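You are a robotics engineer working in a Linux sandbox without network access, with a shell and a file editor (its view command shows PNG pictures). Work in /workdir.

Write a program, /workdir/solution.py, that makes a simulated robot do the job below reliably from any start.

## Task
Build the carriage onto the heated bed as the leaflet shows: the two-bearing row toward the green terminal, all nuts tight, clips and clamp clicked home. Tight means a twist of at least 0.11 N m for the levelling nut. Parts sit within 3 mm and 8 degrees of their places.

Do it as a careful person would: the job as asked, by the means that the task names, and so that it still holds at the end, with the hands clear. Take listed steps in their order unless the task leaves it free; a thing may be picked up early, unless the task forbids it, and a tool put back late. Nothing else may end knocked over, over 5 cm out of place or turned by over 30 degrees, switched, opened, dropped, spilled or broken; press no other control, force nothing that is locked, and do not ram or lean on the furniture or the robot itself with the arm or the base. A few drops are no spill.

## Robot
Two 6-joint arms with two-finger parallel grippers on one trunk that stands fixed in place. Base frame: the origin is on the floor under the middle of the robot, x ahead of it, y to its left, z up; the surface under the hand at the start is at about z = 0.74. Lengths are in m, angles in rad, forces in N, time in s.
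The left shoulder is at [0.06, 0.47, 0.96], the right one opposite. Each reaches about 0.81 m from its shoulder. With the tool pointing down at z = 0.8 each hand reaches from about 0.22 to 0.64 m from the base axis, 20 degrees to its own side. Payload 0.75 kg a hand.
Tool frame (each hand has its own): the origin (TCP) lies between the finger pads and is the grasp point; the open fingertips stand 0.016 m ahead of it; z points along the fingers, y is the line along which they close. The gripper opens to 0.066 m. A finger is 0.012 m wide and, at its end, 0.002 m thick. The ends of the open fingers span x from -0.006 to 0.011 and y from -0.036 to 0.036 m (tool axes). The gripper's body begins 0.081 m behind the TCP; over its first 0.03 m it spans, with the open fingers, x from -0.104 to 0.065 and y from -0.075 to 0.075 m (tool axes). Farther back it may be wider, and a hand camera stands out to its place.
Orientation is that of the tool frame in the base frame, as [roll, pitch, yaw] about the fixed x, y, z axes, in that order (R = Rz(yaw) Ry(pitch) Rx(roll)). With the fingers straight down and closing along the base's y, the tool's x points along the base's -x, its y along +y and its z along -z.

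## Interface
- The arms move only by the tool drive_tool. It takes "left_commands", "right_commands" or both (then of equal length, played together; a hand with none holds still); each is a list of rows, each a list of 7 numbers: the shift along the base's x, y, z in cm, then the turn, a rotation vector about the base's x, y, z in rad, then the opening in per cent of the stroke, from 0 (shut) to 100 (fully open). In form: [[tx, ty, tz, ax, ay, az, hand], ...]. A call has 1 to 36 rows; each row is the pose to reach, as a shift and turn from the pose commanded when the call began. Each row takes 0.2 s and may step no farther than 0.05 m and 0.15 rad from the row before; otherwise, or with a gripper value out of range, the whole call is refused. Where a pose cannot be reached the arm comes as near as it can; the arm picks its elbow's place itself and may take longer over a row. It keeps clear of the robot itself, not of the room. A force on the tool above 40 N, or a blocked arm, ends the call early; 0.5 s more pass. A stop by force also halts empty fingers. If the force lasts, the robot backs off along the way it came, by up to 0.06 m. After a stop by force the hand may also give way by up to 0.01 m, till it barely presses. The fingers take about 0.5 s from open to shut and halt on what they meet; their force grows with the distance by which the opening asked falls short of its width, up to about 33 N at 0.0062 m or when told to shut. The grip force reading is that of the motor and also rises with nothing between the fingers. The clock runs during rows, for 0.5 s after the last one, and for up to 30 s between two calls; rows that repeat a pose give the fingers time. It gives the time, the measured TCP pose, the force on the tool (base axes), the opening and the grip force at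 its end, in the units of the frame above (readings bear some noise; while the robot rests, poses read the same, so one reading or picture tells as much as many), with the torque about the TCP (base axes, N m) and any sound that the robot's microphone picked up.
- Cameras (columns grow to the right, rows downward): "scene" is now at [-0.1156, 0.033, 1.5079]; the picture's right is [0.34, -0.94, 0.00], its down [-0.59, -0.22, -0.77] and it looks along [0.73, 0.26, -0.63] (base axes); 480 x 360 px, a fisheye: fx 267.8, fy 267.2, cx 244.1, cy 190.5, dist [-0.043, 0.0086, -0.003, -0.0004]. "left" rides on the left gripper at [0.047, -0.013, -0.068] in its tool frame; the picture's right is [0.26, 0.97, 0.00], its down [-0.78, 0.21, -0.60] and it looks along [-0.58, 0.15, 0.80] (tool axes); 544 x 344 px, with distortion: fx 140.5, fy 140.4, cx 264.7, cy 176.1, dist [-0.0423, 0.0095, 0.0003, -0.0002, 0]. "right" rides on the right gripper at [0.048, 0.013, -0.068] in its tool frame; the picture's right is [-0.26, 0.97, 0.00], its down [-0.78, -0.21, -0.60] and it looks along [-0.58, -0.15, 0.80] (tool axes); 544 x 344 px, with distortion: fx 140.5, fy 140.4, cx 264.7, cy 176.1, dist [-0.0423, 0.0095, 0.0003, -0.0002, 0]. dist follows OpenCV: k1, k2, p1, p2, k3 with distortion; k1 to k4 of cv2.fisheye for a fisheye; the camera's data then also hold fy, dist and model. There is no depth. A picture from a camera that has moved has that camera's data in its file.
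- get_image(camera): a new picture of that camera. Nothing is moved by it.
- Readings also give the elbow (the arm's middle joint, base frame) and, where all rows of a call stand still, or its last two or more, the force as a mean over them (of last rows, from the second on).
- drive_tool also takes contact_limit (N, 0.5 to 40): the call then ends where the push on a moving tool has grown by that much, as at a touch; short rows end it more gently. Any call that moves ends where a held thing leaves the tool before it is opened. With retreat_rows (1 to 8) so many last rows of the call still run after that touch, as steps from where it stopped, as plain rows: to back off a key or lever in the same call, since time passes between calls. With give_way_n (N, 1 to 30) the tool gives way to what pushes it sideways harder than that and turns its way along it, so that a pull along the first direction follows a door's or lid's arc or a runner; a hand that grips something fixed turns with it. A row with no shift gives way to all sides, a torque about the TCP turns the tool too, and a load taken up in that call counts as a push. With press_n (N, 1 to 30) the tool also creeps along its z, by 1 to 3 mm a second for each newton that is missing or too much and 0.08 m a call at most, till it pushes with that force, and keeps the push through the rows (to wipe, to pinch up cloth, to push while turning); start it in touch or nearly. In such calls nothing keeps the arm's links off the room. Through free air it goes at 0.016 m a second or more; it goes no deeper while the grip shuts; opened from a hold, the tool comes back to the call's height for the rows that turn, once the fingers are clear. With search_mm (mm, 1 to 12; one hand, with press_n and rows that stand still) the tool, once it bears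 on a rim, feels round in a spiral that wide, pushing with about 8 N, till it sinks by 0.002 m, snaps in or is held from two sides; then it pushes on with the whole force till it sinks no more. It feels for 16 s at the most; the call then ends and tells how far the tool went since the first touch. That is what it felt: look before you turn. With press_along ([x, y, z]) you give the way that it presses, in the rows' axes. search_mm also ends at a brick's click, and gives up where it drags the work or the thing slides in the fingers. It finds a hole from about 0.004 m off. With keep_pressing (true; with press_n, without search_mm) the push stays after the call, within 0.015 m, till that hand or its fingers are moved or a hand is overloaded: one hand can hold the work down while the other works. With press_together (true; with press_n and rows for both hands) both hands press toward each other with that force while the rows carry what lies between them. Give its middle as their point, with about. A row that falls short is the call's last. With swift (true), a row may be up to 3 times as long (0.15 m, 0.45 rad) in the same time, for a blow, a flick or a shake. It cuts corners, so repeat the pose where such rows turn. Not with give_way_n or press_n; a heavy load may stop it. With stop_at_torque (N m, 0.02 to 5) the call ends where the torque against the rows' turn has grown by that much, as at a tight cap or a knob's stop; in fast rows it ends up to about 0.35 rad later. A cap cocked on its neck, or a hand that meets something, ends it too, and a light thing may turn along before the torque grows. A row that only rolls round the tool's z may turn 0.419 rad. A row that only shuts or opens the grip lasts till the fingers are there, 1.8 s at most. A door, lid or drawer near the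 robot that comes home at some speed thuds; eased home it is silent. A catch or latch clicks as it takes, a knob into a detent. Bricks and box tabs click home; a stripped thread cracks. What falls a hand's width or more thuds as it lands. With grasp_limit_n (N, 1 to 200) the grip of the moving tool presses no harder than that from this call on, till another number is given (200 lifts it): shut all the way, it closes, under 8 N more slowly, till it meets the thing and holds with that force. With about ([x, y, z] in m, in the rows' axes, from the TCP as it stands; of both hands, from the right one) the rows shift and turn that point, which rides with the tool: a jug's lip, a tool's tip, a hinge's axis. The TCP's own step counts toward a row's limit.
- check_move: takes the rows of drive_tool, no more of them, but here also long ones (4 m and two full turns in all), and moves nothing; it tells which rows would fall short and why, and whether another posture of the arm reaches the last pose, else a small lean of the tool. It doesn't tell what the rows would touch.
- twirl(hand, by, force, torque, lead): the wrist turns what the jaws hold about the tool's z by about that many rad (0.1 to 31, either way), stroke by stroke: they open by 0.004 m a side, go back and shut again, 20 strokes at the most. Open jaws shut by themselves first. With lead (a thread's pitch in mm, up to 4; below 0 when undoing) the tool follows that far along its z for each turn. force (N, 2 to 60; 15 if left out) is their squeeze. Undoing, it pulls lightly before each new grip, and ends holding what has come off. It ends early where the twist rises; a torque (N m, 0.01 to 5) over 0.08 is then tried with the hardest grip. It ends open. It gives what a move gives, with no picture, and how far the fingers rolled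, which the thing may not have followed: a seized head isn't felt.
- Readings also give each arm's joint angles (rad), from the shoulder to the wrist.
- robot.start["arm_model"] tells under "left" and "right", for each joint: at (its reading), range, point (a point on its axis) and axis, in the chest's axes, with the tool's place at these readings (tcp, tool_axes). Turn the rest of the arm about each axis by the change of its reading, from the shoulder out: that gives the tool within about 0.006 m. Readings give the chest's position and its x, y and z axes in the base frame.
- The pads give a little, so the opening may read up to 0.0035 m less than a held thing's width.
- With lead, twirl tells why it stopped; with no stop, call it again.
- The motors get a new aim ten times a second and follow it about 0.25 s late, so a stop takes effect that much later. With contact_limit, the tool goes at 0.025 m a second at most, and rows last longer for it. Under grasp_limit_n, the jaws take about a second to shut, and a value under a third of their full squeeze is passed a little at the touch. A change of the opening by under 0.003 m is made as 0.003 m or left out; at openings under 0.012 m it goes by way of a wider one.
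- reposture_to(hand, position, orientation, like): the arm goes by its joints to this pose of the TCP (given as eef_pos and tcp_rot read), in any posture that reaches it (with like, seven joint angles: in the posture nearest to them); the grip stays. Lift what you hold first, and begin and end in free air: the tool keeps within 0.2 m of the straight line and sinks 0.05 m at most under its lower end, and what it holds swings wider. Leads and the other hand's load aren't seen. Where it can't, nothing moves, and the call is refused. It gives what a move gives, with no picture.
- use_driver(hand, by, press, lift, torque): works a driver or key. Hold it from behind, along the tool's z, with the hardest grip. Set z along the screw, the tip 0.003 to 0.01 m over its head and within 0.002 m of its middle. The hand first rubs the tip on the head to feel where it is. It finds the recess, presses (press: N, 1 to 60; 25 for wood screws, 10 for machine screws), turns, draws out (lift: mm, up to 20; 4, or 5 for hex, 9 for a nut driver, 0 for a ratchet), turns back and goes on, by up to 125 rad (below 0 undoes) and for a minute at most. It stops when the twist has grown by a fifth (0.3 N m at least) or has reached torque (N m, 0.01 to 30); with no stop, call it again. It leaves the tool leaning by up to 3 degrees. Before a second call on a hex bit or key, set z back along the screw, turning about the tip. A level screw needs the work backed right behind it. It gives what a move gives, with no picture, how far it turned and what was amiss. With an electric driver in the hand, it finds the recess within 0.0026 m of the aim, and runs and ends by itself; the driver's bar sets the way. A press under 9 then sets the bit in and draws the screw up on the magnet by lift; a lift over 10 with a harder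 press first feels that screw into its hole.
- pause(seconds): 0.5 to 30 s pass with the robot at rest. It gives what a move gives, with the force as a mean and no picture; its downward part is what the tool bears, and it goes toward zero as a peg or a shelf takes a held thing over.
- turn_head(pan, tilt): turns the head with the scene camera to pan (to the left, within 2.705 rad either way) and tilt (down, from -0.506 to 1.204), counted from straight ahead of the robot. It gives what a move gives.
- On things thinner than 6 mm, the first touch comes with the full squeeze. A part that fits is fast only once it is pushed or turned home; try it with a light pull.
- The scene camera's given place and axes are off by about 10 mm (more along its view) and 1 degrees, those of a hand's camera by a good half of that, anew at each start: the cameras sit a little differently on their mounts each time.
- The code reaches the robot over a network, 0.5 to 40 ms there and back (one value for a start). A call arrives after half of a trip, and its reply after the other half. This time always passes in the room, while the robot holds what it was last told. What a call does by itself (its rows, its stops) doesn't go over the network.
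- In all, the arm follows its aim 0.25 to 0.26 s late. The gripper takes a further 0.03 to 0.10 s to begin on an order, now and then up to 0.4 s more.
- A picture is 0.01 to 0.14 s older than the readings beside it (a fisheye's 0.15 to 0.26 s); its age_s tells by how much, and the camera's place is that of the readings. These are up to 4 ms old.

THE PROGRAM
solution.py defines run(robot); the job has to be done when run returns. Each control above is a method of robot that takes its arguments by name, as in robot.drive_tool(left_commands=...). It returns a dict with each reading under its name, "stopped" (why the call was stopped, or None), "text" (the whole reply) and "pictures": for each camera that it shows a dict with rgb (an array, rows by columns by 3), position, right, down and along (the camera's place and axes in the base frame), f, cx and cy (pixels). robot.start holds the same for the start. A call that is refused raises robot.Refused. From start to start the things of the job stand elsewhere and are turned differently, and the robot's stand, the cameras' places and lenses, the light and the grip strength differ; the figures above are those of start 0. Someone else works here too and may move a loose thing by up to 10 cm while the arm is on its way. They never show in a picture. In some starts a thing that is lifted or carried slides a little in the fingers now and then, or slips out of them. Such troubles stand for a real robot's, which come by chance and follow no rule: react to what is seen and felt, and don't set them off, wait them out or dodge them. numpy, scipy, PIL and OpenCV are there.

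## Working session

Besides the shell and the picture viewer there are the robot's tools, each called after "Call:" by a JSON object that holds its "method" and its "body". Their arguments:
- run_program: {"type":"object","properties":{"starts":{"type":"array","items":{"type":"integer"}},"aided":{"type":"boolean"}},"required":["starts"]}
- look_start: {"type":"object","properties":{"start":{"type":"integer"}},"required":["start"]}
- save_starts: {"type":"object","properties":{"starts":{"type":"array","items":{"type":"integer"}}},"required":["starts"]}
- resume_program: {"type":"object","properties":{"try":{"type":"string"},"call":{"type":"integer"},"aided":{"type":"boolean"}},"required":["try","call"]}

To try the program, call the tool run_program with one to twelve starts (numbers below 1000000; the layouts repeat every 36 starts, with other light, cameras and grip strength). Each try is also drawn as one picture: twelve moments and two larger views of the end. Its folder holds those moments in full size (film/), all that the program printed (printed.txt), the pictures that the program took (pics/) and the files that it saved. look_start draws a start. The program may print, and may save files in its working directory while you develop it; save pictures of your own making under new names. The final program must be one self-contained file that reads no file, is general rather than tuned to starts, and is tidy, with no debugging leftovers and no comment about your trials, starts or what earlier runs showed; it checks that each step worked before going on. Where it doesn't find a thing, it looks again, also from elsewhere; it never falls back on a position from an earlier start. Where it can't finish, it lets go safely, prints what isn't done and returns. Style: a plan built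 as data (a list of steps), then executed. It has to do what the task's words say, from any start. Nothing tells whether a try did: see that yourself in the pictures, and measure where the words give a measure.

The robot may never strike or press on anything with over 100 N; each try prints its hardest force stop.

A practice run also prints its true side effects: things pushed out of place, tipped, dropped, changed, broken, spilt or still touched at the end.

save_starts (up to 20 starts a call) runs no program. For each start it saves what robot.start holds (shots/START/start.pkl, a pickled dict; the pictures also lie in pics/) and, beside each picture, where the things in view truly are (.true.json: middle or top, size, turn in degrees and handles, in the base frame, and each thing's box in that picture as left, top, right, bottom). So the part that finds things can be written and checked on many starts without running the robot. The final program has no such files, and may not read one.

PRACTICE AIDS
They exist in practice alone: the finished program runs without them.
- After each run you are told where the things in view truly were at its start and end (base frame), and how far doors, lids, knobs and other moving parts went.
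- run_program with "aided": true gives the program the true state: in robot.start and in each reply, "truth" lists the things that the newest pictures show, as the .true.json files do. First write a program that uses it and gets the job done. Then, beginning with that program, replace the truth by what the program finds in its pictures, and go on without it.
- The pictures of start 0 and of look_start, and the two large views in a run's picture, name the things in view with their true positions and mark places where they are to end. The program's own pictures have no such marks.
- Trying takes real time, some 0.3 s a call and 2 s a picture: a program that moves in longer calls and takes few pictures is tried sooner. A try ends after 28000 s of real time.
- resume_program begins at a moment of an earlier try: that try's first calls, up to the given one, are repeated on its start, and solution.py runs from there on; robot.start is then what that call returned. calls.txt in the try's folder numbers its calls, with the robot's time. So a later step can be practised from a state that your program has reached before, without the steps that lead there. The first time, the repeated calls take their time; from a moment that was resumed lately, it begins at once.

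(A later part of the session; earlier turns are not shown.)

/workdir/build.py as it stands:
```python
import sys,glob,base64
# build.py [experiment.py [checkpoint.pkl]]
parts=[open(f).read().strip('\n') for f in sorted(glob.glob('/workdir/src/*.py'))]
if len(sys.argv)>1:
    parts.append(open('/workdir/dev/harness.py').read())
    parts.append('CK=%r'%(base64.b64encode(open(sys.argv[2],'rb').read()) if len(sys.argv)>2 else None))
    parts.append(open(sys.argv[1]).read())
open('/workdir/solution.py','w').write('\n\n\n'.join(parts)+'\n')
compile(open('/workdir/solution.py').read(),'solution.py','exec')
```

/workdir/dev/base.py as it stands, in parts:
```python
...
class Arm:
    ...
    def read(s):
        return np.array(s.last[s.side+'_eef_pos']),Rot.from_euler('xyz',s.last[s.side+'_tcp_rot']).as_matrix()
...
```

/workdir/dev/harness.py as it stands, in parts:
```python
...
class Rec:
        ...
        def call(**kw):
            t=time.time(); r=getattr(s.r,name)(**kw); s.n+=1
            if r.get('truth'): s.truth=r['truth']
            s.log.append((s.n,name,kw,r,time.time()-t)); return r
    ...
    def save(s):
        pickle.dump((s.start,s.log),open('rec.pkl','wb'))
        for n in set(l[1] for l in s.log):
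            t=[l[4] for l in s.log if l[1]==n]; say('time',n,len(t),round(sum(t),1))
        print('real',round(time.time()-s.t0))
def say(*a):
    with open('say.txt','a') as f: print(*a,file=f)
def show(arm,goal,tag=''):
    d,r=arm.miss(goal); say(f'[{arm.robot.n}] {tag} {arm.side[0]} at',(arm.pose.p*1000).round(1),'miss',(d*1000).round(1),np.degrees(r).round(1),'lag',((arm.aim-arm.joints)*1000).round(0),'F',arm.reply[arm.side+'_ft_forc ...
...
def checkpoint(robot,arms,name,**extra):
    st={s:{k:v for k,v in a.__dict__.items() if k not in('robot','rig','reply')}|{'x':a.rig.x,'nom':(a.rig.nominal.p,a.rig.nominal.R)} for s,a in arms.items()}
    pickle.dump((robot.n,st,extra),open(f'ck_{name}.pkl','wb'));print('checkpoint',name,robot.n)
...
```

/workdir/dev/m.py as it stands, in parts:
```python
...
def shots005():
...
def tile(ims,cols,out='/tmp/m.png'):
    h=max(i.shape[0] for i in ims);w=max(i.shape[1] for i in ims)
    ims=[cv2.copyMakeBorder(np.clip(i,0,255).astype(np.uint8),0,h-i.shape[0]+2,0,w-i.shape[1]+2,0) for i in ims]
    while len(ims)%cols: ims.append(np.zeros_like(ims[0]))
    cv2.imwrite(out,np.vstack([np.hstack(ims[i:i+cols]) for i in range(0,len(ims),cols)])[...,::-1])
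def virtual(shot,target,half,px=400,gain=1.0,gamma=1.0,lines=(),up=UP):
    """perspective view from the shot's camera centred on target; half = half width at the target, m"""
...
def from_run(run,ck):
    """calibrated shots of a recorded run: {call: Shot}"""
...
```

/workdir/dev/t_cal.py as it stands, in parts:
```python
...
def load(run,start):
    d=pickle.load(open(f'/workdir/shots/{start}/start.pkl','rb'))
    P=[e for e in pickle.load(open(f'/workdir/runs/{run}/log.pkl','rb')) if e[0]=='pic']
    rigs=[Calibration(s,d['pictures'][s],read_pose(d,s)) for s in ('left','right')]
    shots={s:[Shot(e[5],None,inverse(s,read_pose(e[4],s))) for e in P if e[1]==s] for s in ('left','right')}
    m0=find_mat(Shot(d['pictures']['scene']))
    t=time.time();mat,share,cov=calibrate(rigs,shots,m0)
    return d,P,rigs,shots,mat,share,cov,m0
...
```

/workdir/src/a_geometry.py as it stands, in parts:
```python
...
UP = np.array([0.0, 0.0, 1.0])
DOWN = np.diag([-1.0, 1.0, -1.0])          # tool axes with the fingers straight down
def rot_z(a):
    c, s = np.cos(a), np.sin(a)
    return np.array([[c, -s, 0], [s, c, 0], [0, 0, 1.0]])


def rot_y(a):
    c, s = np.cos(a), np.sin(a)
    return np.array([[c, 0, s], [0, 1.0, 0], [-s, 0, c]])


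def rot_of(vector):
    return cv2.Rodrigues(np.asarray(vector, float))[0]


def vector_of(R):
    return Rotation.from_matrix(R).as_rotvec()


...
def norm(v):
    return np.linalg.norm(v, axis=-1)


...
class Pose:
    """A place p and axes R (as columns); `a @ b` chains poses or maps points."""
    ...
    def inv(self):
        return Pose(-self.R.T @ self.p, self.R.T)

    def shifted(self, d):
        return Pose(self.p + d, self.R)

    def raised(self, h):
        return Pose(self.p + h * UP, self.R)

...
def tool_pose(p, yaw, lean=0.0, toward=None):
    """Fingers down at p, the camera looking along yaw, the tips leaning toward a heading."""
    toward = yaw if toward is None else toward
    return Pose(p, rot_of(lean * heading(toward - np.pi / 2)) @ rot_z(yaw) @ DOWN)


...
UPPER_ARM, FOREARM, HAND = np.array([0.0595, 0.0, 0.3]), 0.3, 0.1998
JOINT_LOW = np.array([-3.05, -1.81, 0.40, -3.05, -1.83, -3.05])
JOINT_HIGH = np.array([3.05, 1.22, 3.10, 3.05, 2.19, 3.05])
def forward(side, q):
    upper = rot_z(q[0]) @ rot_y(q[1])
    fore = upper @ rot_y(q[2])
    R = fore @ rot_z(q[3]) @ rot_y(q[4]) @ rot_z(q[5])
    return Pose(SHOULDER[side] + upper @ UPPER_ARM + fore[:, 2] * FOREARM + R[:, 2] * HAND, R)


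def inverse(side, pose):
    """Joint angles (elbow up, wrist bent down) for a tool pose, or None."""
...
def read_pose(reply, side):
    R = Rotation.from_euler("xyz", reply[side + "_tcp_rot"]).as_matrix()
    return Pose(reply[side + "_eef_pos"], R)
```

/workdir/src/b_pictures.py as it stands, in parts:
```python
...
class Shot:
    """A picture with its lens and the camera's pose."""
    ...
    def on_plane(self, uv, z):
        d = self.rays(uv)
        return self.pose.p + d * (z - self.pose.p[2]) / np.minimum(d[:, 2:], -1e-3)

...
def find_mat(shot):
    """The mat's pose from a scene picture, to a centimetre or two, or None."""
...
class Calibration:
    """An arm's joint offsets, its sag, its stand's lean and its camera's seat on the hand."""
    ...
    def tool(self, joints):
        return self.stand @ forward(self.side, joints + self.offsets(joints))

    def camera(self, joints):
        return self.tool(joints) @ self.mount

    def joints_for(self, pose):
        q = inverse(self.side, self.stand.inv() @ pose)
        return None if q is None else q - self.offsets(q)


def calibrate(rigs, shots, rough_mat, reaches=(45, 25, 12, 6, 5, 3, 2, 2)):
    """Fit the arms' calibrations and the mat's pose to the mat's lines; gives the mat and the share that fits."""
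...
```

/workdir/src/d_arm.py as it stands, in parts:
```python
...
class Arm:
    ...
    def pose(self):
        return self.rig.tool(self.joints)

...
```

```bash
cd /workdir/dev && cat > t_q.py <<'EOF'
from m import *
def seq(run,side):
    start,log=pickle.load(open(f'/workdir/runs/{run}/rec.pkl','rb'))
    s=read_pose(start,side);cmd=s;out=[]
    for n,name,kw,r,t in log:
        if name=='drive_tool' and side+'_commands' in kw:
            rows=[Pose(cmd.p+np.array(row[:3])/100,rot_of(row[3:6])@cmd.R) for row in kw[side+'_commands']];cmd=rows[-1]
            out.append((n,rows,inverse(side,read_pose(r,side)),r))
    return s,out
def grav(q):
    # lever features of the hand, forearm and upper arm about each joint
    upper=rot_z(q[0])@rot_y(q[1]);fore=upper@rot_y(q[2]);A=fore@rot_z(q[3]);B=A@rot_y(q[4]);R=B@rot_z(q[5])
    axes=[UP,upper[:,1],upper[:,1],fore[:,2],A[:,1],R[:,2]]
    def tq(v,first): return np.array([np.cross(v,-UP)@a if j<=first else 0 for j,a in enumerate(axes)])
    return np.stack([tq(upper@UPPER_ARM/0.3,1),tq(fore[:,2],2),tq(R[:,2],5),tq(R[:,0],5)],1)
if __name__=='__main__':
  for side in('left','right'):
    s,out=seq('008_start7',side)
    print(side,s.p,vector_of(s.R@DOWN.T))
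    def res(x,show=False):
        dp,dr,h=x[:3],x[3:6],x[6:12];G=np.zeros((6,4))
        G[1,:3]=x[12:15];G[2,1:3]=x[15:17];G[3,2:]=x[17:19];G[4,2:]=x[19:21];G[5,3]=x[21]
        R0=s.R.T@rot_of(dr)@s.R;E=[];q=inverse(side,s)
        for n,rows,qa,r in out:
            for P in rows:
                a=inverse(side,Pose(P.p+dp,P.R@R0))
                if a is None: continue
                c=a+(grav(a)*G).sum(1);q=np.clip(q,c-h,c+h)
            if n<53 or len(rows)>3 or n%2: E.append(qa-q)
            if show and (len(rows)>3): print(n,((qa-q)*1000).round(0),((forward(side,qa).p-forward(side,q).p)*1000).round(1))
            q=qa
        return np.ravel(E)
    x0=np.r_[np.zeros(6),0.005,0.015,0.005,0.003,0.005,0.003,np.zeros(10)]
    f=least_squares(lambda x:np.r_[res(x),(x-x0)*0.03],x0,loss='soft_l1',f_scale=0.003)
    print((f.x*1000).round(1));print(res(f.x,side=='left').reshape(-1,6).std(0)*1000)
EOF
python3 t_q.py | sed 's/  */ /g'; python3 - <<'EOF'
import pickle,numpy as np
for s in range(0,36,5):
    d=pickle.load(open(f'/workdir/shots/{s}/start.pkl','rb'));print(d['left_eef_pos'],d['left_tcp_rot'],d['right_eef_pos'],d['right_tcp_rot'])
EOF
```

```text
left [0.3438 0.0805 1.0042] [ 0.0196 0.0139 -0.0057]
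[ -0.3 -0.9 11.1 -21.3 -13.7 1.3 4. 13.9 8.2 2. 2.1 6.4 24.6 7. -2.2 7.1 2.5 10.1 4.2 3.8 0.1 -17.1]
1 [-0. -0. 0. -3. -1. -1.] [ 0.1 -0.6 -0.1]
29 [ 4. 5. -1. -3. 1. 4.] [ 0.5 1.1 -1.7]
31 [-0. -5. 3. 5. -4. -2.] [0.6 0.4 1.2]
33 [-3. 1. -2. 3. 2. -2.] [-0.4 -0.8 0.4]
35 [-1. 3. -5. -2. 7. -0.] [-1. -0.6 0.2]
37 [-0. -1. -0. 4. -0. -0.] [0.3 0.2 0.5]
39 [-1. -3. 1. 0. -1. -8.] [-0.2 -0.4 1.1]
41 [-1. -2. 4. 4. -5. 2.] [-0.3 -0.2 0.4]
43 [-0. 0. -2. 1. 0. -3.] [ 0.2 -0.3 0.3]
45 [ 4. 1. -1. 1. -4. 4.] [2.5 1.5 0.3]
47 [ 0. -2. 3. 2. 0. 0.] [-0.4 0.8 0.3]
49 [-1. -2. -2. 0. -7. 3.] [ 1.4 -1.4 0.8]
50 [-0. -3. -1. -4. -5. 1.] [ 1. -1.6 1.3]
52 [ 3. 0. 2. -1. 0. 2.] [-0.5 0.5 -0.6]
53 [ 0. -0. 6. -2. -5. 1.] [-1.1 0.5 -1.4]
69 [ 3. 3. -5. -1. 5. -1.] [ 0.7 0.8 -0.3]
85 [-4. -2. 5. 6. -3. -7.] [-2. -1. -0.4]
[1.6181 2.218 2.9281 2.5404 3.8305 2.8501]
right [ 0.3738 -0.1852 1.0092] [-0.0136 0.014 0.0037]
[ 0.8 1. 8.2 16.8 -15.7 -1. 4.5 13.2 7.5 1.4 0.6 6. 24. 2.5 -2.9 8.8 9.2 14.5 1.9 0.1 -0.9 -11.5]
[1.9537 2.6032 2.7815 2.2198 2.6372 2.5014]
[0.3401, 0.0937, 1.0016] [3.122, -0.014, 3.138] [0.3306, -0.2559, 1.0774] [-3.129, -0.016, -3.138]
[0.3904, 0.1464, 0.9738] [3.126, -0.016, 3.138] [0.3323, -0.2543, 1.0304] [-3.13, -0.012, -3.14]
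[0.2889, 0.0084, 1.0365] [3.12, -0.01, 3.137] [0.3393, -0.3041, 1.0658] [-3.131, -0.016, -3.14]
[0.285, 0.0499, 1.0459] [3.121, -0.012, 3.138] [0.4299, -0.3732, 1.0126] [-3.135, -0.019, -3.138]
[0.3519, 0.0265, 1.0175] [3.12, -0.014, 3.138] [0.3957, -0.4212, 0.9782] [-3.14, -0.019, -3.14]
[0.3467, 0.0682, 1.0007] [3.122, -0.012, 3.137] [0.3479, -0.2312, 0.9869] [-3.129, -0.014, -3.138]
[0.3398, 0.0974, 1.023] [3.122, -0.014, 3.138] [0.41, -0.3071, 1.0635] [-3.134, -0.017, -3.138]
[0.3193, 0.1522, 1.0249] [3.126, -0.014, 3.14] [0.3717, -0.1889, 0.9706] [-3.128, -0.014, -3.136]
```

```bash
cd /workdir/dev && cat > t_q2.py <<'EOF'
from t_q import *
data=[]
for run,side in (('008_start7','left'),('008_start7','right'),('011_start0','left'),('011_start7','left')):
    s,out=seq(run,side)
    if run[:3]=='011': out=out[:70]
    data.append((side,s,out))
def Gof(x):
    G=np.zeros((6,4));G[1,:3]=x[6:9];G[2,1:3]=x[9:11];G[3,2:]=x[11:13];G[4,2:]=x[13:15];G[5,3]=x[15];return G
def res(x,show=False):
    h=x[:6];G=Gof(x);E=[]
    for i,(side,s,out) in enumerate(data):
        dp=x[16+3*i:19+3*i];R0=s.R.T@DOWN;q=inverse(side,s)
        if show:
            a=inverse(side,Pose(s.p+dp,DOWN));print('start lag',((a+(grav(a)*G).sum(1)-q)*1000).round(1),dp*1000)
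        for n,rows,qa,r in out:
            for P in rows[-6:] if len(rows)<7 else rows[::-2][::-1]:
                a=inverse(side,Pose(P.p+dp,P.R@R0))
                if a is None: continue
                c=a+(grav(a)*G).sum(1);q=np.clip(q,c-h,c+h)
            E.append((qa-q)*(1 if len(rows)>3 else 0.4));q=qa
    return np.ravel(E)
x0=np.r_[0.005,0.015,0.005,0.003,0.005,0.003,np.zeros(10),[0,0,0.01]*len(data)]
f=least_squares(lambda x:np.r_[res(x),(x-x0)*0.1],x0,loss='soft_l1',f_scale=0.003,max_nfev=15)
print((f.x*1000).round(1));print(res(f.x,True).reshape(-1,6).std(0)*1000);print(Gof(f.x)*1000)
EOF
time python3 t_q2.py
```

```text
[  5.3  13.5   6.4   1.9   1.8   6.1  26.6   4.1  -0.3   7.9   1.5   6.4   2.1   4.4   1.5 -16.5   0.5   0.2  11.    0.6  -0.2   8.8   1.6   0.5  11.1   0.5
   0.2  10.5]
start lag [ 1.3  1.6  1.1  1.4  0.5 -4.4] [ 0.5155  0.2301 11.0294]
start lag [-1.6  0.3 -0.5 -0.7  2.6  2. ] [ 0.6229 -0.171   8.7945]
start lag [ 3.5  1.7 -1.8  1.2  2.2 -0.2] [ 1.5513  0.4634 11.0856]
start lag [ 1.3  1.6  2.7  1.4 -1.1 -4.4] [ 0.5259  0.2201 10.5453]
[1.1891 1.1831 1.8837 1.5045 2.237  1.6023]
[[  0.       0.       0.       0.    ]
 [ 26.605    4.0756  -0.337    0.    ]
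 [  0.       7.9247   1.4965   0.    ]
 [  0.       0.       6.39     2.1496]
 [  0.       0.       4.393    1.52  ]
 [  0.       0.       0.     -16.4799]]
real	0m38.105s
user	0m39.275s
sys	0m0.039s
```

```bash
cd /workdir/dev && python3 -c "
from m import *
S,mat=shots005();L=S['left'];R=S['right']
o=np.array([0.0035,0.0035,0])
nut=np.array([0.31,-0.091,0.748])+o;nut2=np.array([0.595,-0.193,0.748])+o
clip=np.array([0.359,0.166,0.747])+o;b=np.array([0.441,-0.181,0.752])+o;clip2=np.array([0.495,-0.269,0.747])+o
cl=np.array([0.345,0.04,0.746])
tile([virtual(R[1],nut,0.027,350),virtual(R[2],nut,0.027,350),virtual(R[8],nut2,0.027,350),virtual(L[9],clip,0.025,350),virtual(L[10],clip,0.025,350),virtual(R[7],clip2,0.025,350),
 virtual(R[4],b,0.06,350),virtual(R[5],b,0.06,350),virtual(L[11],cl,0.035,350),virtual(L[12],cl,0.035,350),virtual(L[13],cl,0.035,350),virtual(L[12],np.array([0.396,0.081,0.749])+o,0.02,350)],4)
"
```

```text
(no output)
```

View /tmp/m.png

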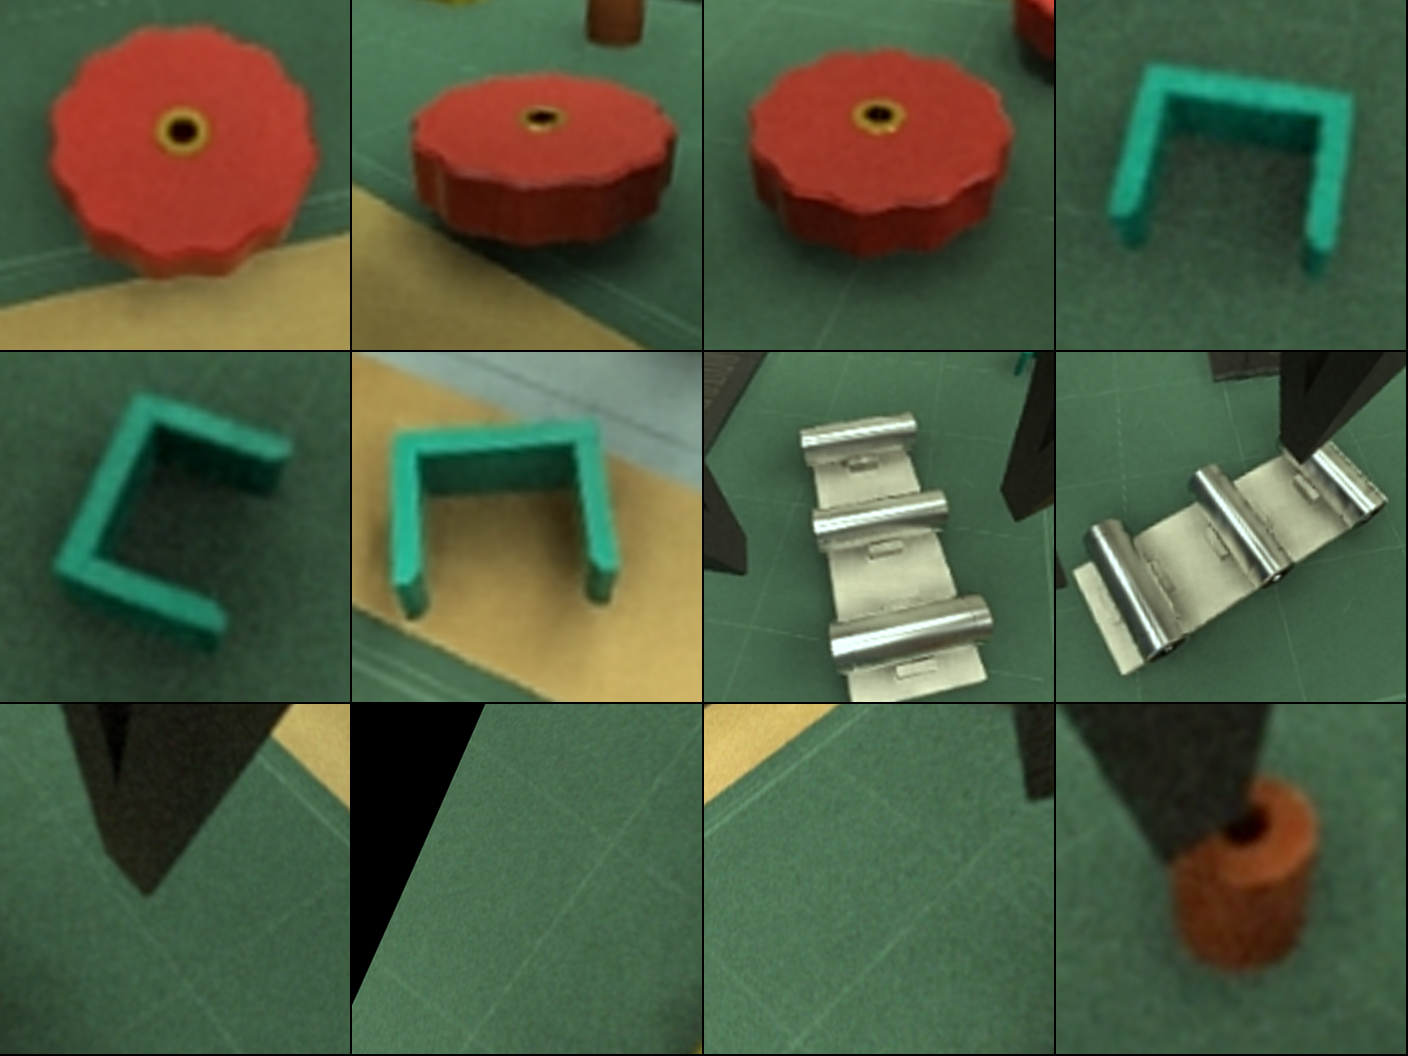

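```bash
cd /workdir/dev && python3 -c "
from m import *
S,mat=shots005();L=S['left'];R=S['right']
ims=[]
for sh in L+R:
    r,g,b=sh.rgb.transpose(2,0,1);m=(r>120)&(g>120)&(b<0.3*g)&(g>0.8*r)
    n,lab,st,c=cv2.connectedComponentsWithStats(m.astype(np.uint8))
    if n>1:
        k=1+np.argmax(st[1:,4])
        if st[k,4]>250:
            p=sh.on_plane(c[k],0.75)[0];print(st[k,4],p,sh.pose.p);ims.append(virtual(sh,p,0.022,340))
S2,rigs,mat,log=from_run('009_start7','/workdir/runs/008_start7/ck_cal.pkl')
for n in list(S2)[1:4:2]: ims.append(virtual(S2[n],[0.353,0.21,0.746],0.022,340))
tile(ims[:8],4)
"
```

```text
687 [0.4029 0.0356 0.75  ] [0.3774 0.0851 0.848 ]
863 [0.4027 0.034  0.75  ] [0.3511 0.0319 0.8405]
1263 [0.4026 0.0324 0.75  ] [0.3799 0.0032 0.8408]
1178 [0.403  0.0344 0.75  ] [0.4182 0.0189 0.8843]
458 [0.4021 0.0354 0.75  ] [ 0.3287 -0.1364  0.9041]
607 [0.4027 0.0376 0.75  ] [ 0.3781 -0.1897  0.8589]
837 [0.4026 0.0342 0.75  ] [ 0.4558 -0.0753  0.8911]
```

View /tmp/m.png

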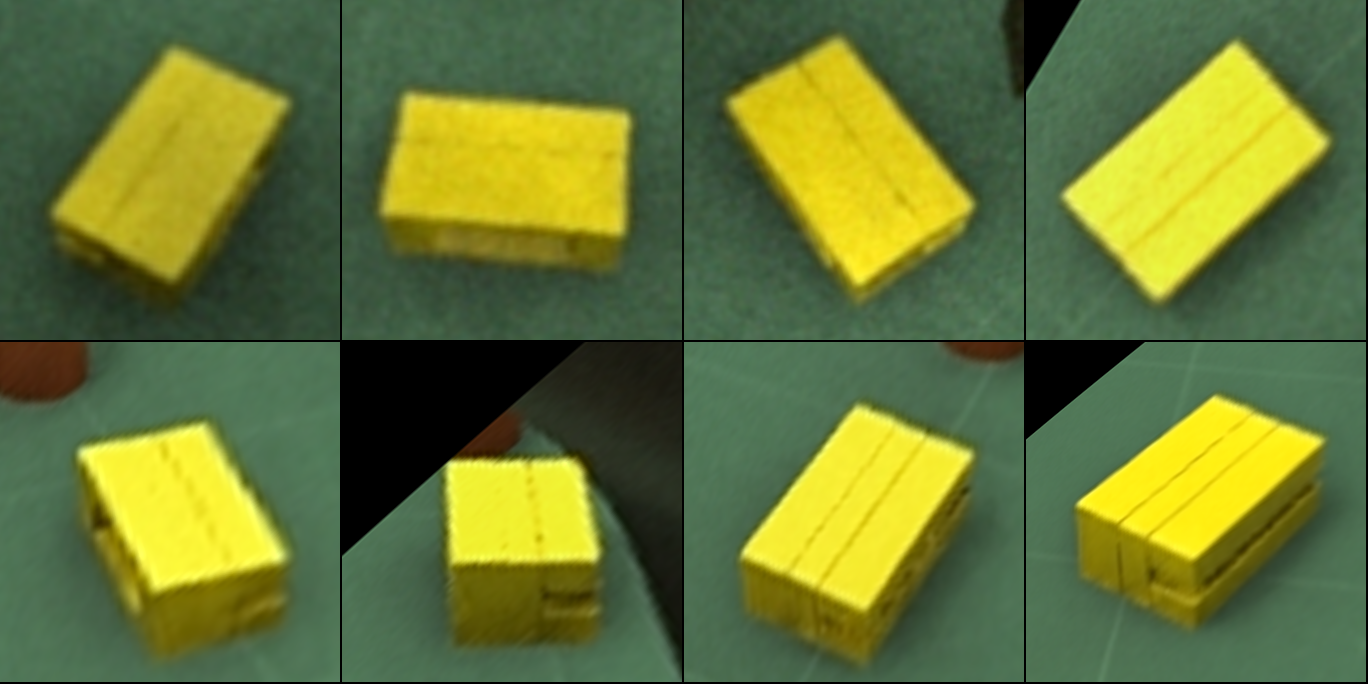

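```bash
cd /workdir && cat > src/d_arm.py <<'EOF'
# ---------------------------------------------------------------- moving an arm

STROKE = 0.066
PLAY = np.array([5.0, 13.5, 6.0, 2.0, 3.0, 5.5]) * 1e-3      # half of each joint's dead band
NUDGES = np.stack(np.meshgrid(*[np.linspace(-1, 1, 15)] * 3), -1).reshape(-1, 3)


class Trouble(Exception):
    """A step did not work out."""


def jacobian(side, q):
    here = forward(side, q)
    steps = [forward(side, q + 1e-6 * e) for e in np.eye(6)]
    return np.array([np.r_[s.p - here.p, (s.R @ here.R.T)[[2, 0, 1], [1, 2, 0]]] for s in steps]).T / 1e-6


def sag(q):
    """How far its own weight pulls each joint off its aim."""
    fore = rot_y(q[1] + q[2])
    wrist = fore @ rot_z(q[3])
    hand = wrist @ rot_y(q[4]) @ rot_z(q[5])
    along, across = np.cross(UP, hand[:, 2]), np.cross(UP, hand[:, 0])
    return 1e-3 * np.array([0, 27.1 * np.sin(q[1] + 0.196) + 4.0 * fore[0, 2], 7.9 * fore[0, 2] + 1.5 * along[1],
                            (6.4 * along + 2.1 * across) @ fore[:, 2], (4.4 * along + 1.5 * across) @ wrist[:, 1],
                            -16.5 * across @ hand[:, 2]])


class Arm:
    """One arm, steered in true poses through its calibration and the sag and play of its joints."""

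    def __init__(self, robot, side):
        self.robot, self.side = robot, side
        self.rig = Calibration(side, robot.start["pictures"][side], read_pose(robot.start, side))
        self.opening, self.play = STROKE, np.zeros(6)
        self.take(robot.start)
        self.aim = inverse(side, Pose(forward(side, self.joints - sag(self.joints)).p, DOWN))

    def take(self, reply):
        self.reply = reply
        q = inverse(self.side, read_pose(reply, self.side))
        if q is None:
            mirror = -1 if self.side == "left" else 1
            q = np.array(reply[self.side + "_joint angles"])[[0, 1, 3, 4, 5, 6]] * [mirror, 1, 1, mirror, 1, mirror]
        self.joints = q
        self.width = reply[self.side + "_width"]

    @property
    def pose(self):
        return self.rig.tool(self.joints)

    def slack(self, pose):
        """How far the joints stay from their limits at this pose; negative if it is out of reach."""
        q = self.rig.joints_for(pose)
        if q is None:
            return -1.0
        return min((q - JOINT_LOW).min(), (JOINT_HIGH - q).min(), q[4] - 0.25)

    def drive(self, aims, **options):
        """Send the joint aims as rows of one call."""
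        start, before = forward(self.side, self.aim), self.joints
        rows = []
        for q in aims:
            pose = forward(self.side, q)
            rows.append([*(100 * (pose.p - start.p)), *vector_of(pose.R @ start.R.T).round(7),
                         100 * min(1.0, self.opening / STROKE)])
        self.take(self.robot.drive_tool(**{self.side + "_commands": rows}, **options))
        play, last = self.play, self.aim
        for q in aims:
            play, last = np.clip(play + q - last, -PLAY, PLAY), q
        moved = self.joints - before
        small = np.abs(np.array(aims) - self.aim).max(0) < 2 * PLAY + 0.015
        self.play = np.where(small, np.clip(self.play + last - self.aim - moved, -PLAY, PLAY), play)
        self.aim = last.copy()
        return self.reply["stopped"]

    def route(self, start, goal, step):
        """Joint values along a straight line, rolling the hand the way its joint allows."""
        first = self.rig.joints_for(start)
        if first is None or self.rig.joints_for(goal) is None:
            raise Trouble("a pose is out of reach")
        axis = np.cross(start.R[:, 2], goal.R[:, 2])
        swing = axis / (norm(axis) + 1e-12) * np.arctan2(norm(axis), start.R[:, 2] @ goal.R[:, 2])
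        short = Pose(R=(rot_of(swing) @ start.R).T @ goal.R).yaw
        for roll in (short, short - np.sign(short) * 2 * np.pi):
            count = int(max(1, np.ceil(norm(goal.p - start.p) / step), np.ceil(np.hypot(norm(swing), roll) / 0.11)))
            path = [first] + [self.rig.joints_for(Pose(start.p + s * (goal.p - start.p),
                                                       rot_of(s * swing) @ start.R @ rot_z(s * roll)))
                              for s in np.arange(1, count + 1) / count]
            if all(q is not None for q in path) and np.abs(np.diff(path, axis=0)).max() < 1.5:
                return path[1:]
        first, last = self.joints, self.rig.joints_for(goal)
        count = int(np.ceil(np.abs(last - first).sum() / 0.11 + norm(goal.p - start.p) / step))
        return list(np.linspace(first, last, count + 1)[1:])

    def follow(self, path, rest=0, **options):
        """Run along joint values, taking up each joint's play where it turns back."""
        play, here, aims = self.play, self.joints, []
        for q in path:
            play, here = np.clip(play + 6 * (q - here), -PLAY, PLAY), q
            aims.append(q - sag(q) + play)
        aims += aims[-1:] * rest
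        for i in range(0, len(aims), 36):
            if self.drive(aims[i:i + 36], **options):
                return self.reply["stopped"]
        return None

    def move(self, *goals, step=0.03, rest=0):
        """Through free air along straight lines."""
        path, start = [], self.pose
        for goal in goals:
            path, start = path + self.route(start, goal, step), goal
        stopped = self.follow(path, rest)
        if stopped:
            raise Trouble(f"the {self.side} arm was stopped: {stopped}")

    def miss(self, goal):
        pose = self.pose
        return goal.p - pose.p, vector_of(goal.R @ pose.R.T)

    def shifted_aim(self, shift):
        q = inverse(self.side, forward(self.side, self.aim).shifted(shift))
        if q is None:
            raise Trouble("a pose is out of reach")
        return q

    def nudge(self, shift, upright=0.5):
        """A small shift of the tool, with the command chosen for what the joints' play will make of it."""
        J = jacobian(self.side, self.joints)
        rates, best = np.linalg.inv(J)[:, :3], np.array(shift)
        for span in (0.007, 0.001):
            tried = best + span * NUDGES
            cost = 0.004 * norm(tried - shift) ** 2
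            for size in (0.65, 1.0):
                slip = self.play + tried @ rates.T
                band = np.maximum(size * PLAY, self.play * np.sign(slip))
                moved = slip - np.clip(slip, -band, band)
                cost = cost + norm((moved @ J[:3].T - shift) * [1, 1, upright]) ** 2
            best = tried[np.argmin(cost)]
        self.drive([self.shifted_aim(best)])

    def settle(self, goal, within=0.0006, tries=6, height=0.0015):
        """Correct until the tool stands at the goal; gives the sideways miss."""
        for _ in range(tries):
            shift = goal.p - self.pose.p
            if norm(shift[:2]) < within and abs(shift[2]) < height:
                break
            self.nudge(shift, within / height)
        return norm((goal.p - self.pose.p)[:2])

    def grip(self, opening, force=None):
        self.opening = opening
        self.drive([self.aim], **({} if force is None else {"grasp_limit_n": force}))
        return self.width

    def look(self):
        picture = self.robot.get_image(camera=self.side)["pictures"][self.side]
        return Shot(picture, self.rig.camera(self.joints), self.joints)
EOF
python3 - <<'EOF'
import sys;sys.path.insert(0,'/workdir/dev')
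from t_q import *
exec(open('/workdir/src/d_arm.py').read())
G=np.zeros((6,4));G[1,:3]=26.6,4,0;G[2,1:3]=7.9,1.5;G[3,2:]=6.4,2.1;G[4,2:]=4.4,1.5;G[5,3]=-16.5
q=np.array([0.3,0.4,1.2,0.5,1.0,0.7]);print((grav(q)*G).sum(1),sag(q)*1000);print(jacobian('left',q))
EOF
cat > dev/e7.py <<'EOF'
PARK={'left':tool_pose((0.30,0.45,0.95),0),'right':tool_pose((0.30,-0.45,0.95),0)}
VIEWS=[(0.38,0.2,0.86,0,0,0),(0.38,0.2,0.86,-1.5,0,0),(0.38,0.05,0.86,0,0,0),(0.38,0.05,0.86,1.3,0,0),(0.40,0.15,0.86,1.5,0.5,-1.5),(0.40,0.15,0.86,1.5,0.4,1.5),(0.5,0.0,0.86,0.6,0.55,-0.8),(0.5,0.0,0.86,-0.8,0.55,-0.8),(0.56,0.05,0.86,-2,0.6,-0.7),(0.45,0.2,0.86,-3.0,0.0,0),(0.40,0.2,0.86,0,-0.4,0)]
def setup(robot):
    arms={s:Arm(robot,s) for s in ('left','right')}
    for a in arms.values(): a.move(PARK[a.side])
    robot.turn_head(pan=0.0,tilt=0.9)
    m0=find_mat(Shot(robot.get_image(camera='scene')['pictures']['scene']))
    shots={}
    for a,sg in [(arms['right'],-1),(arms['left'],1)]:
        shots[a.side]=[]
        for x,y,z,yaw,t,az in VIEWS+[(0.55,0.3,0.87,0,0.3,0),(0.36,0.3,0.87,0.8,0,0)]:
            g=tool_pose((x,sg*y,z),sg*yaw,t,sg*az);a.move(g,rest=1);show(a,g,'view');shots[a.side].append(a.look())
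        a.move(PARK[a.side])
    mat,share,cov=calibrate([a.rig for a in arms.values()],shots,m0)
    say('mat',m0.p,mat.p,mat.yaw,share)
    return arms,mat,shots
def run(robot):
    robot=Rec(robot)
    try:
        arms,mat,shots=setup(robot);checkpoint(robot,arms,'cal',mat=(*mat.p[:2],mat.yaw))
        L=arms['left'];R=arms['right']
        R.move(tool_pose((0.36,-0.08,0.93),1.57,0.9))
        for yaw,w in ((0,0.066),(-1.57,0.066),(-1.57,0.02)):
            L.move(tool_pose((0.36,0.10,0.88),yaw));L.grip(w);R.look();say('L',L.pose.p,L.pose.R.tolist())
        R.move(PARK['right'])
        for p,yaw,t in [((0.42,0.15,0.83),0.3,0),((0.5,0.3,0.83),-1,0),((0.5,0.05,0.83),-0.7,0.5),((0.47,0.07,0.83),0,0),((0.4,0.03,0.83),1.57,-0.7)]:
            g=tool_pose(p,yaw,t);L.move(g.raised(0.03),g);show(L,g,'move')
            g=g.shifted([0.001,-0.002,0])
            for k in range(4):
                if norm(L.miss(g)[0][:2])<0.0005: break
                L.nudge(L.miss(g)[0],0.3);show(L,g,' fix')
            for k in range(4):
                g=g.raised(-0.004);L.nudge(L.miss(g)[0]);show(L,g,' down')
            L.move(g.raised(0.05))
    finally: robot.save()
EOF
python3 build.py dev/e7.py
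```

```text
[ 0.     19.216   8.6744 -4.1834  1.1124 10.8245] [ 0.     19.2105  8.6744 -4.1834  1.1124 10.8245]
[[-0.247   0.0896 -0.1523 -0.0414 -0.1785  0.    ]
 [ 0.5256  0.0277 -0.0471  0.1417 -0.001   0.    ]
 [ 0.     -0.5751 -0.4035  0.0806 -0.0898  0.    ]
 [-0.     -0.2955 -0.2955  0.9549 -0.246   0.3761]
 [-0.      0.9553  0.9553  0.2954  0.8425  0.5386]
 [ 1.     -0.     -0.     -0.0292  0.4792 -0.7539]]
```

Call:
{"method": "run_program", "body": {"starts": [0,1,7,10,13,20], "aided": true}}

```text
start 0: the program ran to its end; ended at 164 s after 118 calls; force stops 0; side effects: none; picture: runs/014_start0/film.png
truly, at the start (base frame, m): heated bed middle [0.537, -0.011, 0.76], turned -91.0 degrees; carriage plate middle [0.498, 0.256, 0.762], turned -101.0 degrees; silicone spacer middle [0.322, 0.106, 0.749], turned -26.0 degrees; silicone spacer middle [0.396, 0.081, 0.749], turned -180.0 degrees; silicone spacer middle [0.394, -0.044, 0.749], turned 157.0 degrees; silicone spacer middle [0.362, 0.29, 0.749], turned 53.0 degrees; linear bearing middle [0.404, -0.196, 0.752], turned -158.0 degrees; linear bearing middle [0.441, -0.181, 0.752], turned -158.0 degrees; linear bearing middle [0.478, -0.165, 0.752], turned -158.0 degrees; levelling nut middle [0.31, -0.091, 0.748], turned -40.0 degrees; levelling nut middle [0.318, -0.247, 0.748], turned 1.0 degrees; levelling nut middle [0.595, -0.193, 0.748], turned 178.0 degrees; levelling nut middle [0.654, -0.222, 0.748], turned -15.0 degrees; bearing clip middle [0.359, 0.166, 0.747], turned 5.0 degrees; bearing clip middle [0.495, -0.269, 0.747], turned -59.0 degrees; bearing clip middle [0.555, -0.25, 0.747], turned -18.0 degrees
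truly, at the end (base frame, m): heated bed middle [0.537, -0.011, 0.76], turned -91.0 degrees; carriage plate middle [0.498, 0.256, 0.762], turned -101.0 degrees; silicone spacer middle [0.394, -0.044, 0.749], turned 157.0 degrees; silicone spacer middle [0.362, 0.29, 0.749], turned 53.0 degrees; linear bearing middle [0.404, -0.196, 0.752], turned -158.0 degrees; linear bearing middle [0.441, -0.181, 0.752], turned -158.0 degrees; linear bearing middle [0.478, -0.165, 0.752], turned -158.0 degrees; levelling nut middle [0.31, -0.091, 0.748], turned -40.0 degrees; levelling nut middle [0.318, -0.247, 0.748], turned 1.0 degrees; levelling nut middle [0.595, -0.193, 0.748], turned 178.0 degrees; levelling nut middle [0.654, -0.222, 0.748], turned -15.0 degrees; green terminal block middle [0.355, -0.385, 0.75], turned -82.0 degrees; fan bracket middle [0.355, -0.545, 0.745], turned -87.0 degrees; bearing cradle middle [0.441, -0.181, 0.745], turned -68.0 degrees; orange terminal block middle [0.355, -0.325, 0.75], turned -97.0 degrees; red stepper driver middle [0.42, -0.385, 0.746], turned -84.0 degrees
checkpoint cal 58
real 217

start 1: the program ran to its end; ended at 162 s after 116 calls; force stops 0; side effects: none; picture: runs/014_start1/film.png
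truly, at the start (base frame, m): heated bed middle [0.567, 0.109, 0.76], turned -89.0 degrees; carriage plate middle [0.586, 0.327, 0.762], turned -75.0 degrees; silicone spacer middle [0.389, 0.061, 0.749], turned 77.0 degrees; silicone spacer middle [0.416, 0.197, 0.749], turned -77.0 degrees; silicone spacer middle [0.388, 0.247, 0.749], turned -68.0 degrees; silicone spacer middle [0.377, 0.4, 0.749], turned 97.0 degrees; linear bearing middle [0.333, -0.086, 0.752], turned -176.0 degrees; linear bearing middle [0.373, -0.083, 0.752], turned -176.0 degrees; linear bearing middle [0.412, -0.081, 0.752], turned -176.0 degrees; levelling nut middle [0.474, -0.093, 0.748], turned 44.0 degrees; levelling nut middle [0.434, 0.13, 0.748], turned -63.0 degrees; levelling nut middle [0.619, -0.183, 0.748], turned 122.0 degrees; levelling nut middle [0.545, -0.124, 0.748], turned -117.0 degrees; bearing clip middle [0.308, 0.296, 0.747], turned 166.0 degrees; bearing clip middle [0.651, -0.119, 0.747], turned -5.0 degrees; bearing clip middle [0.424, -0.022, 0.747], turned -44.0 degrees
truly, at the end (base frame, m): heated bed middle [0.567, 0.109, 0.76], turned -89.0 degrees; carriage plate middle [0.586, 0.327, 0.762], turned -75.0 degrees; silicone spacer middle [0.416, 0.197, 0.749], turned -77.0 degrees; silicone spacer middle [0.388, 0.247, 0.749], turned -68.0 degrees; silicone spacer middle [0.377, 0.4, 0.749], turned 97.0 degrees; linear bearing middle [0.333, -0.086, 0.752], turned -176.0 degrees; linear bearing middle [0.373, -0.083, 0.752], turned -176.0 degrees; linear bearing middle [0.412, -0.081, 0.752], turned -176.0 degrees; levelling nut middle [0.474, -0.093, 0.748], turned 44.0 degrees; levelling nut middle [0.434, 0.13, 0.748], turned -63.0 degrees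; levelling nut middle [0.619, -0.183, 0.748], turned 122.0 degrees; levelling nut middle [0.545, -0.124, 0.748], turned -117.0 degrees; bearing clip middle [0.308, 0.296, 0.747], turned 166.0 degrees; bearing clip middle [0.651, -0.119, 0.747], turned -5.0 degrees; bearing clip middle [0.424, -0.022, 0.747], turned -44.0 degrees; belt clamp middle [0.33, 0.014, 0.746], turned -118.0 degrees
checkpoint cal 58
real 206

start 7: the program ran to its end; ended at 161 s after 115 calls; force stops 0; side effects: none; picture: runs/014_start7/film.png
truly, at the start (base frame, m): heated bed middle [0.495, 0.035, 0.76], turned -94.0 degrees; carriage plate middle [0.561, 0.244, 0.762], turned -98.0 degrees; silicone spacer middle [0.388, 0.313, 0.749], turned -128.0 degrees; silicone spacer middle [0.318, 0.138, 0.749], turned 21.0 degrees; silicone spacer middle [0.301, 0.31, 0.749], turned 38.0 degrees; silicone spacer middle [0.341, 0.082, 0.749], turned -81.0 degrees; linear bearing middle [0.386, -0.221, 0.752], turned 174.0 degrees; linear bearing middle [0.426, -0.225, 0.752], turned 174.0 degrees; linear bearing middle [0.466, -0.229, 0.752], turned 174.0 degrees; levelling nut middle [0.34, 0.013, 0.748], turned -51.0 degrees; levelling nut middle [0.725, -0.262, 0.748], turned -75.0 degrees; levelling nut middle [0.624, -0.155, 0.748], turned -1.0 degrees; levelling nut middle [0.53, -0.191, 0.748], turned -147.0 degrees; bearing clip middle [0.406, 0.269, 0.747], turned -79.0 degrees; bearing clip middle [0.378, -0.103, 0.747], turned -34.0 degrees; bearing clip middle [0.323, -0.066, 0.747], turned -104.0 degrees
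truly, at the end (base frame, m): heated bed middle [0.495, 0.035, 0.76], turned -94.0 degrees; carriage plate middle [0.561, 0.244, 0.762], turned -98.0 degrees; silicone spacer middle [0.388, 0.313, 0.749], turned -128.0 degrees; silicone spacer middle [0.301, 0.31, 0.749], turned 38.0 degrees; linear bearing middle [0.386, -0.221, 0.752], turned 174.0 degrees; linear bearing middle [0.426, -0.225, 0.752], turned 174.0 degrees; levelling nut middle [0.34, 0.013, 0.748], turned -51.0 degrees; levelling nut middle [0.725, -0.262, 0.748], turned -75.0 degrees; levelling nut middle [0.624, -0.155, 0.748], turned -1.0 degrees; levelling nut middle [0.53, -0.191, 0.748], turned -147.0 degrees; bearing clip middle [0.406, 0.269, 0.747], turned -79.0 degrees; bearing clip middle [0.378, -0.103, 0.747], turned -34.0 degrees; bearing clip middle [0.323, -0.066, 0.747], turned -104.0 degrees; belt clamp middle [0.358, 0.211, 0.746], turned 63.0 degrees; green terminal block middle [0.355, -0.385, 0.75], turned -82.0 degrees; fan bracket middle [0.355, -0.545, 0.745], turned -87.0 degrees
checkpoint cal 58
real 214

start 10: the program ran to its end; ended at 162 s after 117 calls; force stops 0; side effects: none; picture: runs/014_start10/film.png
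truly, at the start (base frame, m): heated bed middle [0.556, -0.048, 0.76], turned 172.0 degrees; carriage plate middle [0.578, 0.193, 0.762], turned -83.0 degrees; silicone spacer middle [0.424, 0.024, 0.749], turned -71.0 degrees; silicone spacer middle [0.4, 0.087, 0.749], turned -31.0 degrees; silicone spacer middle [0.447, 0.127, 0.749], turned -107.0 degrees; silicone spacer middle [0.357, -0.094, 0.749], turned 64.0 degrees; linear bearing middle [0.381, -0.23, 0.752], turned -178.0 degrees; linear bearing middle [0.421, -0.228, 0.752], turned -178.0 degrees; linear bearing middle [0.461, -0.227, 0.752], turned -178.0 degrees; levelling nut middle [0.611, -0.232, 0.748], turned 104.0 degrees; levelling nut middle [0.412, -0.306, 0.748], turned 134.0 degrees; levelling nut middle [0.53, -0.193, 0.748], turned 173.0 degrees; levelling nut middle [0.575, -0.302, 0.748], turned -56.0 degrees; bearing clip middle [0.421, -0.072, 0.747], turned -9.0 degrees; bearing clip middle [0.371, 0.001, 0.747], turned 31.0 degrees; bearing clip middle [0.704, -0.315, 0.747], turned 157.0 degrees
truly, at the end (base frame, m): heated bed middle [0.556, -0.048, 0.76], turned 172.0 degrees; carriage plate middle [0.578, 0.193, 0.762], turned -83.0 degrees; silicone spacer middle [0.424, 0.024, 0.749], turned -71.0 degrees; silicone spacer middle [0.447, 0.127, 0.749], turned -107.0 degrees; silicone spacer middle [0.357, -0.094, 0.749], turned 64.0 degrees; linear bearing middle [0.381, -0.23, 0.752], turned -178.0 degrees; linear bearing middle [0.421, -0.228, 0.752], turned -178.0 degrees; linear bearing middle [0.461, -0.227, 0.752], turned -178.0 degrees; levelling nut middle [0.611, -0.232, 0.748], turned 104.0 degrees; levelling nut middle [0.412, -0.306, 0.748], turned 134.0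 degrees; levelling nut middle [0.53, -0.193, 0.748], turned 173.0 degrees; levelling nut middle [0.575, -0.302, 0.748], turned -56.0 degrees; bearing clip middle [0.421, -0.072, 0.747], turned -9.0 degrees; bearing clip middle [0.371, 0.001, 0.747], turned 31.0 degrees; bearing clip middle [0.704, -0.315, 0.747], turned 157.0 degrees; belt clamp middle [0.338, -0.051, 0.746], turned -170.0 degrees
checkpoint cal 58
real 216

start 13: the program ran to its end; ended at 165 s after 118 calls; force stops 0; side effects: none; picture: runs/014_start13/film.png
truly, at the start (base frame, m): heated bed middle [0.582, 0.037, 0.76], turned -92.0 degrees; carriage plate middle [0.567, 0.251, 0.762], turned -74.0 degrees; silicone spacer middle [0.349, 0.356, 0.749], turned 147.0 degrees; silicone spacer middle [0.421, 0.0, 0.749], turned 137.0 degrees; silicone spacer middle [0.423, -0.07, 0.749], turned -135.0 degrees; silicone spacer middle [0.394, 0.05, 0.749], turned -62.0 degrees; linear bearing middle [0.435, -0.12, 0.752], turned 175.0 degrees; linear bearing middle [0.475, -0.123, 0.752], turned 175.0 degrees; linear bearing middle [0.515, -0.127, 0.752], turned 175.0 degrees; levelling nut middle [0.44, -0.192, 0.748], turned 179.0 degrees; levelling nut middle [0.541, -0.201, 0.748], turned -110.0 degrees; levelling nut middle [0.692, -0.137, 0.748], turned -87.0 degrees; levelling nut middle [0.587, -0.114, 0.748], turned 157.0 degrees; bearing clip middle [0.422, 0.191, 0.747], turned 35.0 degrees; bearing clip middle [0.46, -0.027, 0.747], turned -179.0 degrees; belt clamp middle [0.376, -0.002, 0.746], turned -81.0 degrees
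truly, at the end (base frame, m): heated bed middle [0.582, 0.037, 0.76], turned -92.0 degrees; carriage plate middle [0.567, 0.251, 0.762], turned -74.0 degrees; silicone spacer middle [0.349, 0.356, 0.749], turned 147.0 degrees; silicone spacer middle [0.421, 0.0, 0.749], turned 137.0 degrees; silicone spacer middle [0.423, -0.07, 0.749], turned -135.0 degrees; linear bearing middle [0.435, -0.12, 0.752], turned 175.0 degrees; linear bearing middle [0.475, -0.123, 0.752], turned 175.0 degrees; linear bearing middle [0.515, -0.127, 0.752], turned 175.0 degrees; levelling nut middle [0.44, -0.192, 0.748], turned 179.0 degrees; levelling nut middle [0.541, -0.201, 0.748], turned -110.0 degrees; levelling nut middle [0.692, -0.137, 0.748], turned -87.0 degrees; levelling nut middle [0.587, -0.114, 0.748], turned 157.0 degrees; bearing clip middle [0.429, 0.335, 0.747], turned -172.0 degrees; bearing clip middle [0.422, 0.191, 0.747], turned 35.0 degrees; bearing clip middle [0.46, -0.027, 0.747], turned -179.0 degrees; belt clamp middle [0.376, -0.002, 0.746], turned -81.0 degrees
checkpoint cal 58
real 206

start 20: the program ran to its end; ended at 161 s after 117 calls; force stops 0; side effects: none; picture: runs/014_start20/film.png
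truly, at the start (base frame, m): heated bed middle [0.473, -0.088, 0.76], turned -78.0 degrees; carriage plate middle [0.485, 0.143, 0.762], turned -80.0 degrees; silicone spacer middle [0.318, 0.178, 0.749], turned 145.0 degrees; silicone spacer middle [0.264, 0.064, 0.749], turned 106.0 degrees; silicone spacer middle [0.321, -0.223, 0.749], turned 20.0 degrees; silicone spacer middle [0.469, -0.309, 0.749], turned -102.0 degrees; linear bearing middle [0.276, -0.288, 0.752], turned 174.0 degrees; linear bearing middle [0.316, -0.292, 0.752], turned 174.0 degrees; linear bearing middle [0.356, -0.296, 0.752], turned 174.0 degrees; levelling nut middle [0.503, -0.245, 0.748], turned 49.0 degrees; levelling nut middle [0.575, -0.261, 0.748], turned 105.0 degrees; levelling nut middle [0.412, -0.355, 0.748], turned 8.0 degrees; levelling nut middle [0.532, -0.336, 0.748], turned -136.0 degrees; bearing clip middle [0.442, -0.265, 0.747], turned 17.0 degrees; bearing clip middle [0.328, 0.097, 0.747], turned 79.0 degrees; bearing clip middle [0.334, -0.094, 0.747], turned -89.0 degrees
truly, at the end (base frame, m): heated bed middle [0.473, -0.088, 0.76], turned -78.0 degrees; carriage plate middle [0.485, 0.143, 0.762], turned -80.0 degrees; silicone spacer middle [0.321, -0.223, 0.749], turned 20.0 degrees; linear bearing middle [0.276, -0.288, 0.752], turned 174.0 degrees; linear bearing middle [0.316, -0.292, 0.752], turned 174.0 degrees; linear bearing middle [0.356, -0.296, 0.752], turned 174.0 degrees; levelling nut middle [0.503, -0.245, 0.748], turned 49.0 degrees; levelling nut middle [0.575, -0.261, 0.748], turned 105.0 degrees; levelling nut middle [0.412, -0.355, 0.748], turned 8.0 degrees; levelling nut middle [0.532, -0.336, 0.748], turned -136.0 degrees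; bearing clip middle [0.334, -0.094, 0.747], turned -89.0 degrees; belt clamp middle [0.306, -0.021, 0.746], turned 172.0 degrees; orange terminal block middle [0.305, -0.425, 0.75], turned -97.0 degrees; green terminal block middle [0.305, -0.485, 0.75], turned -82.0 degrees; green stepper driver middle [0.37, -0.425, 0.746], turned -99.0 degrees; red stepper driver middle [0.37, -0.485, 0.746], turned -84.0 degrees
checkpoint cal 58
real 215
```

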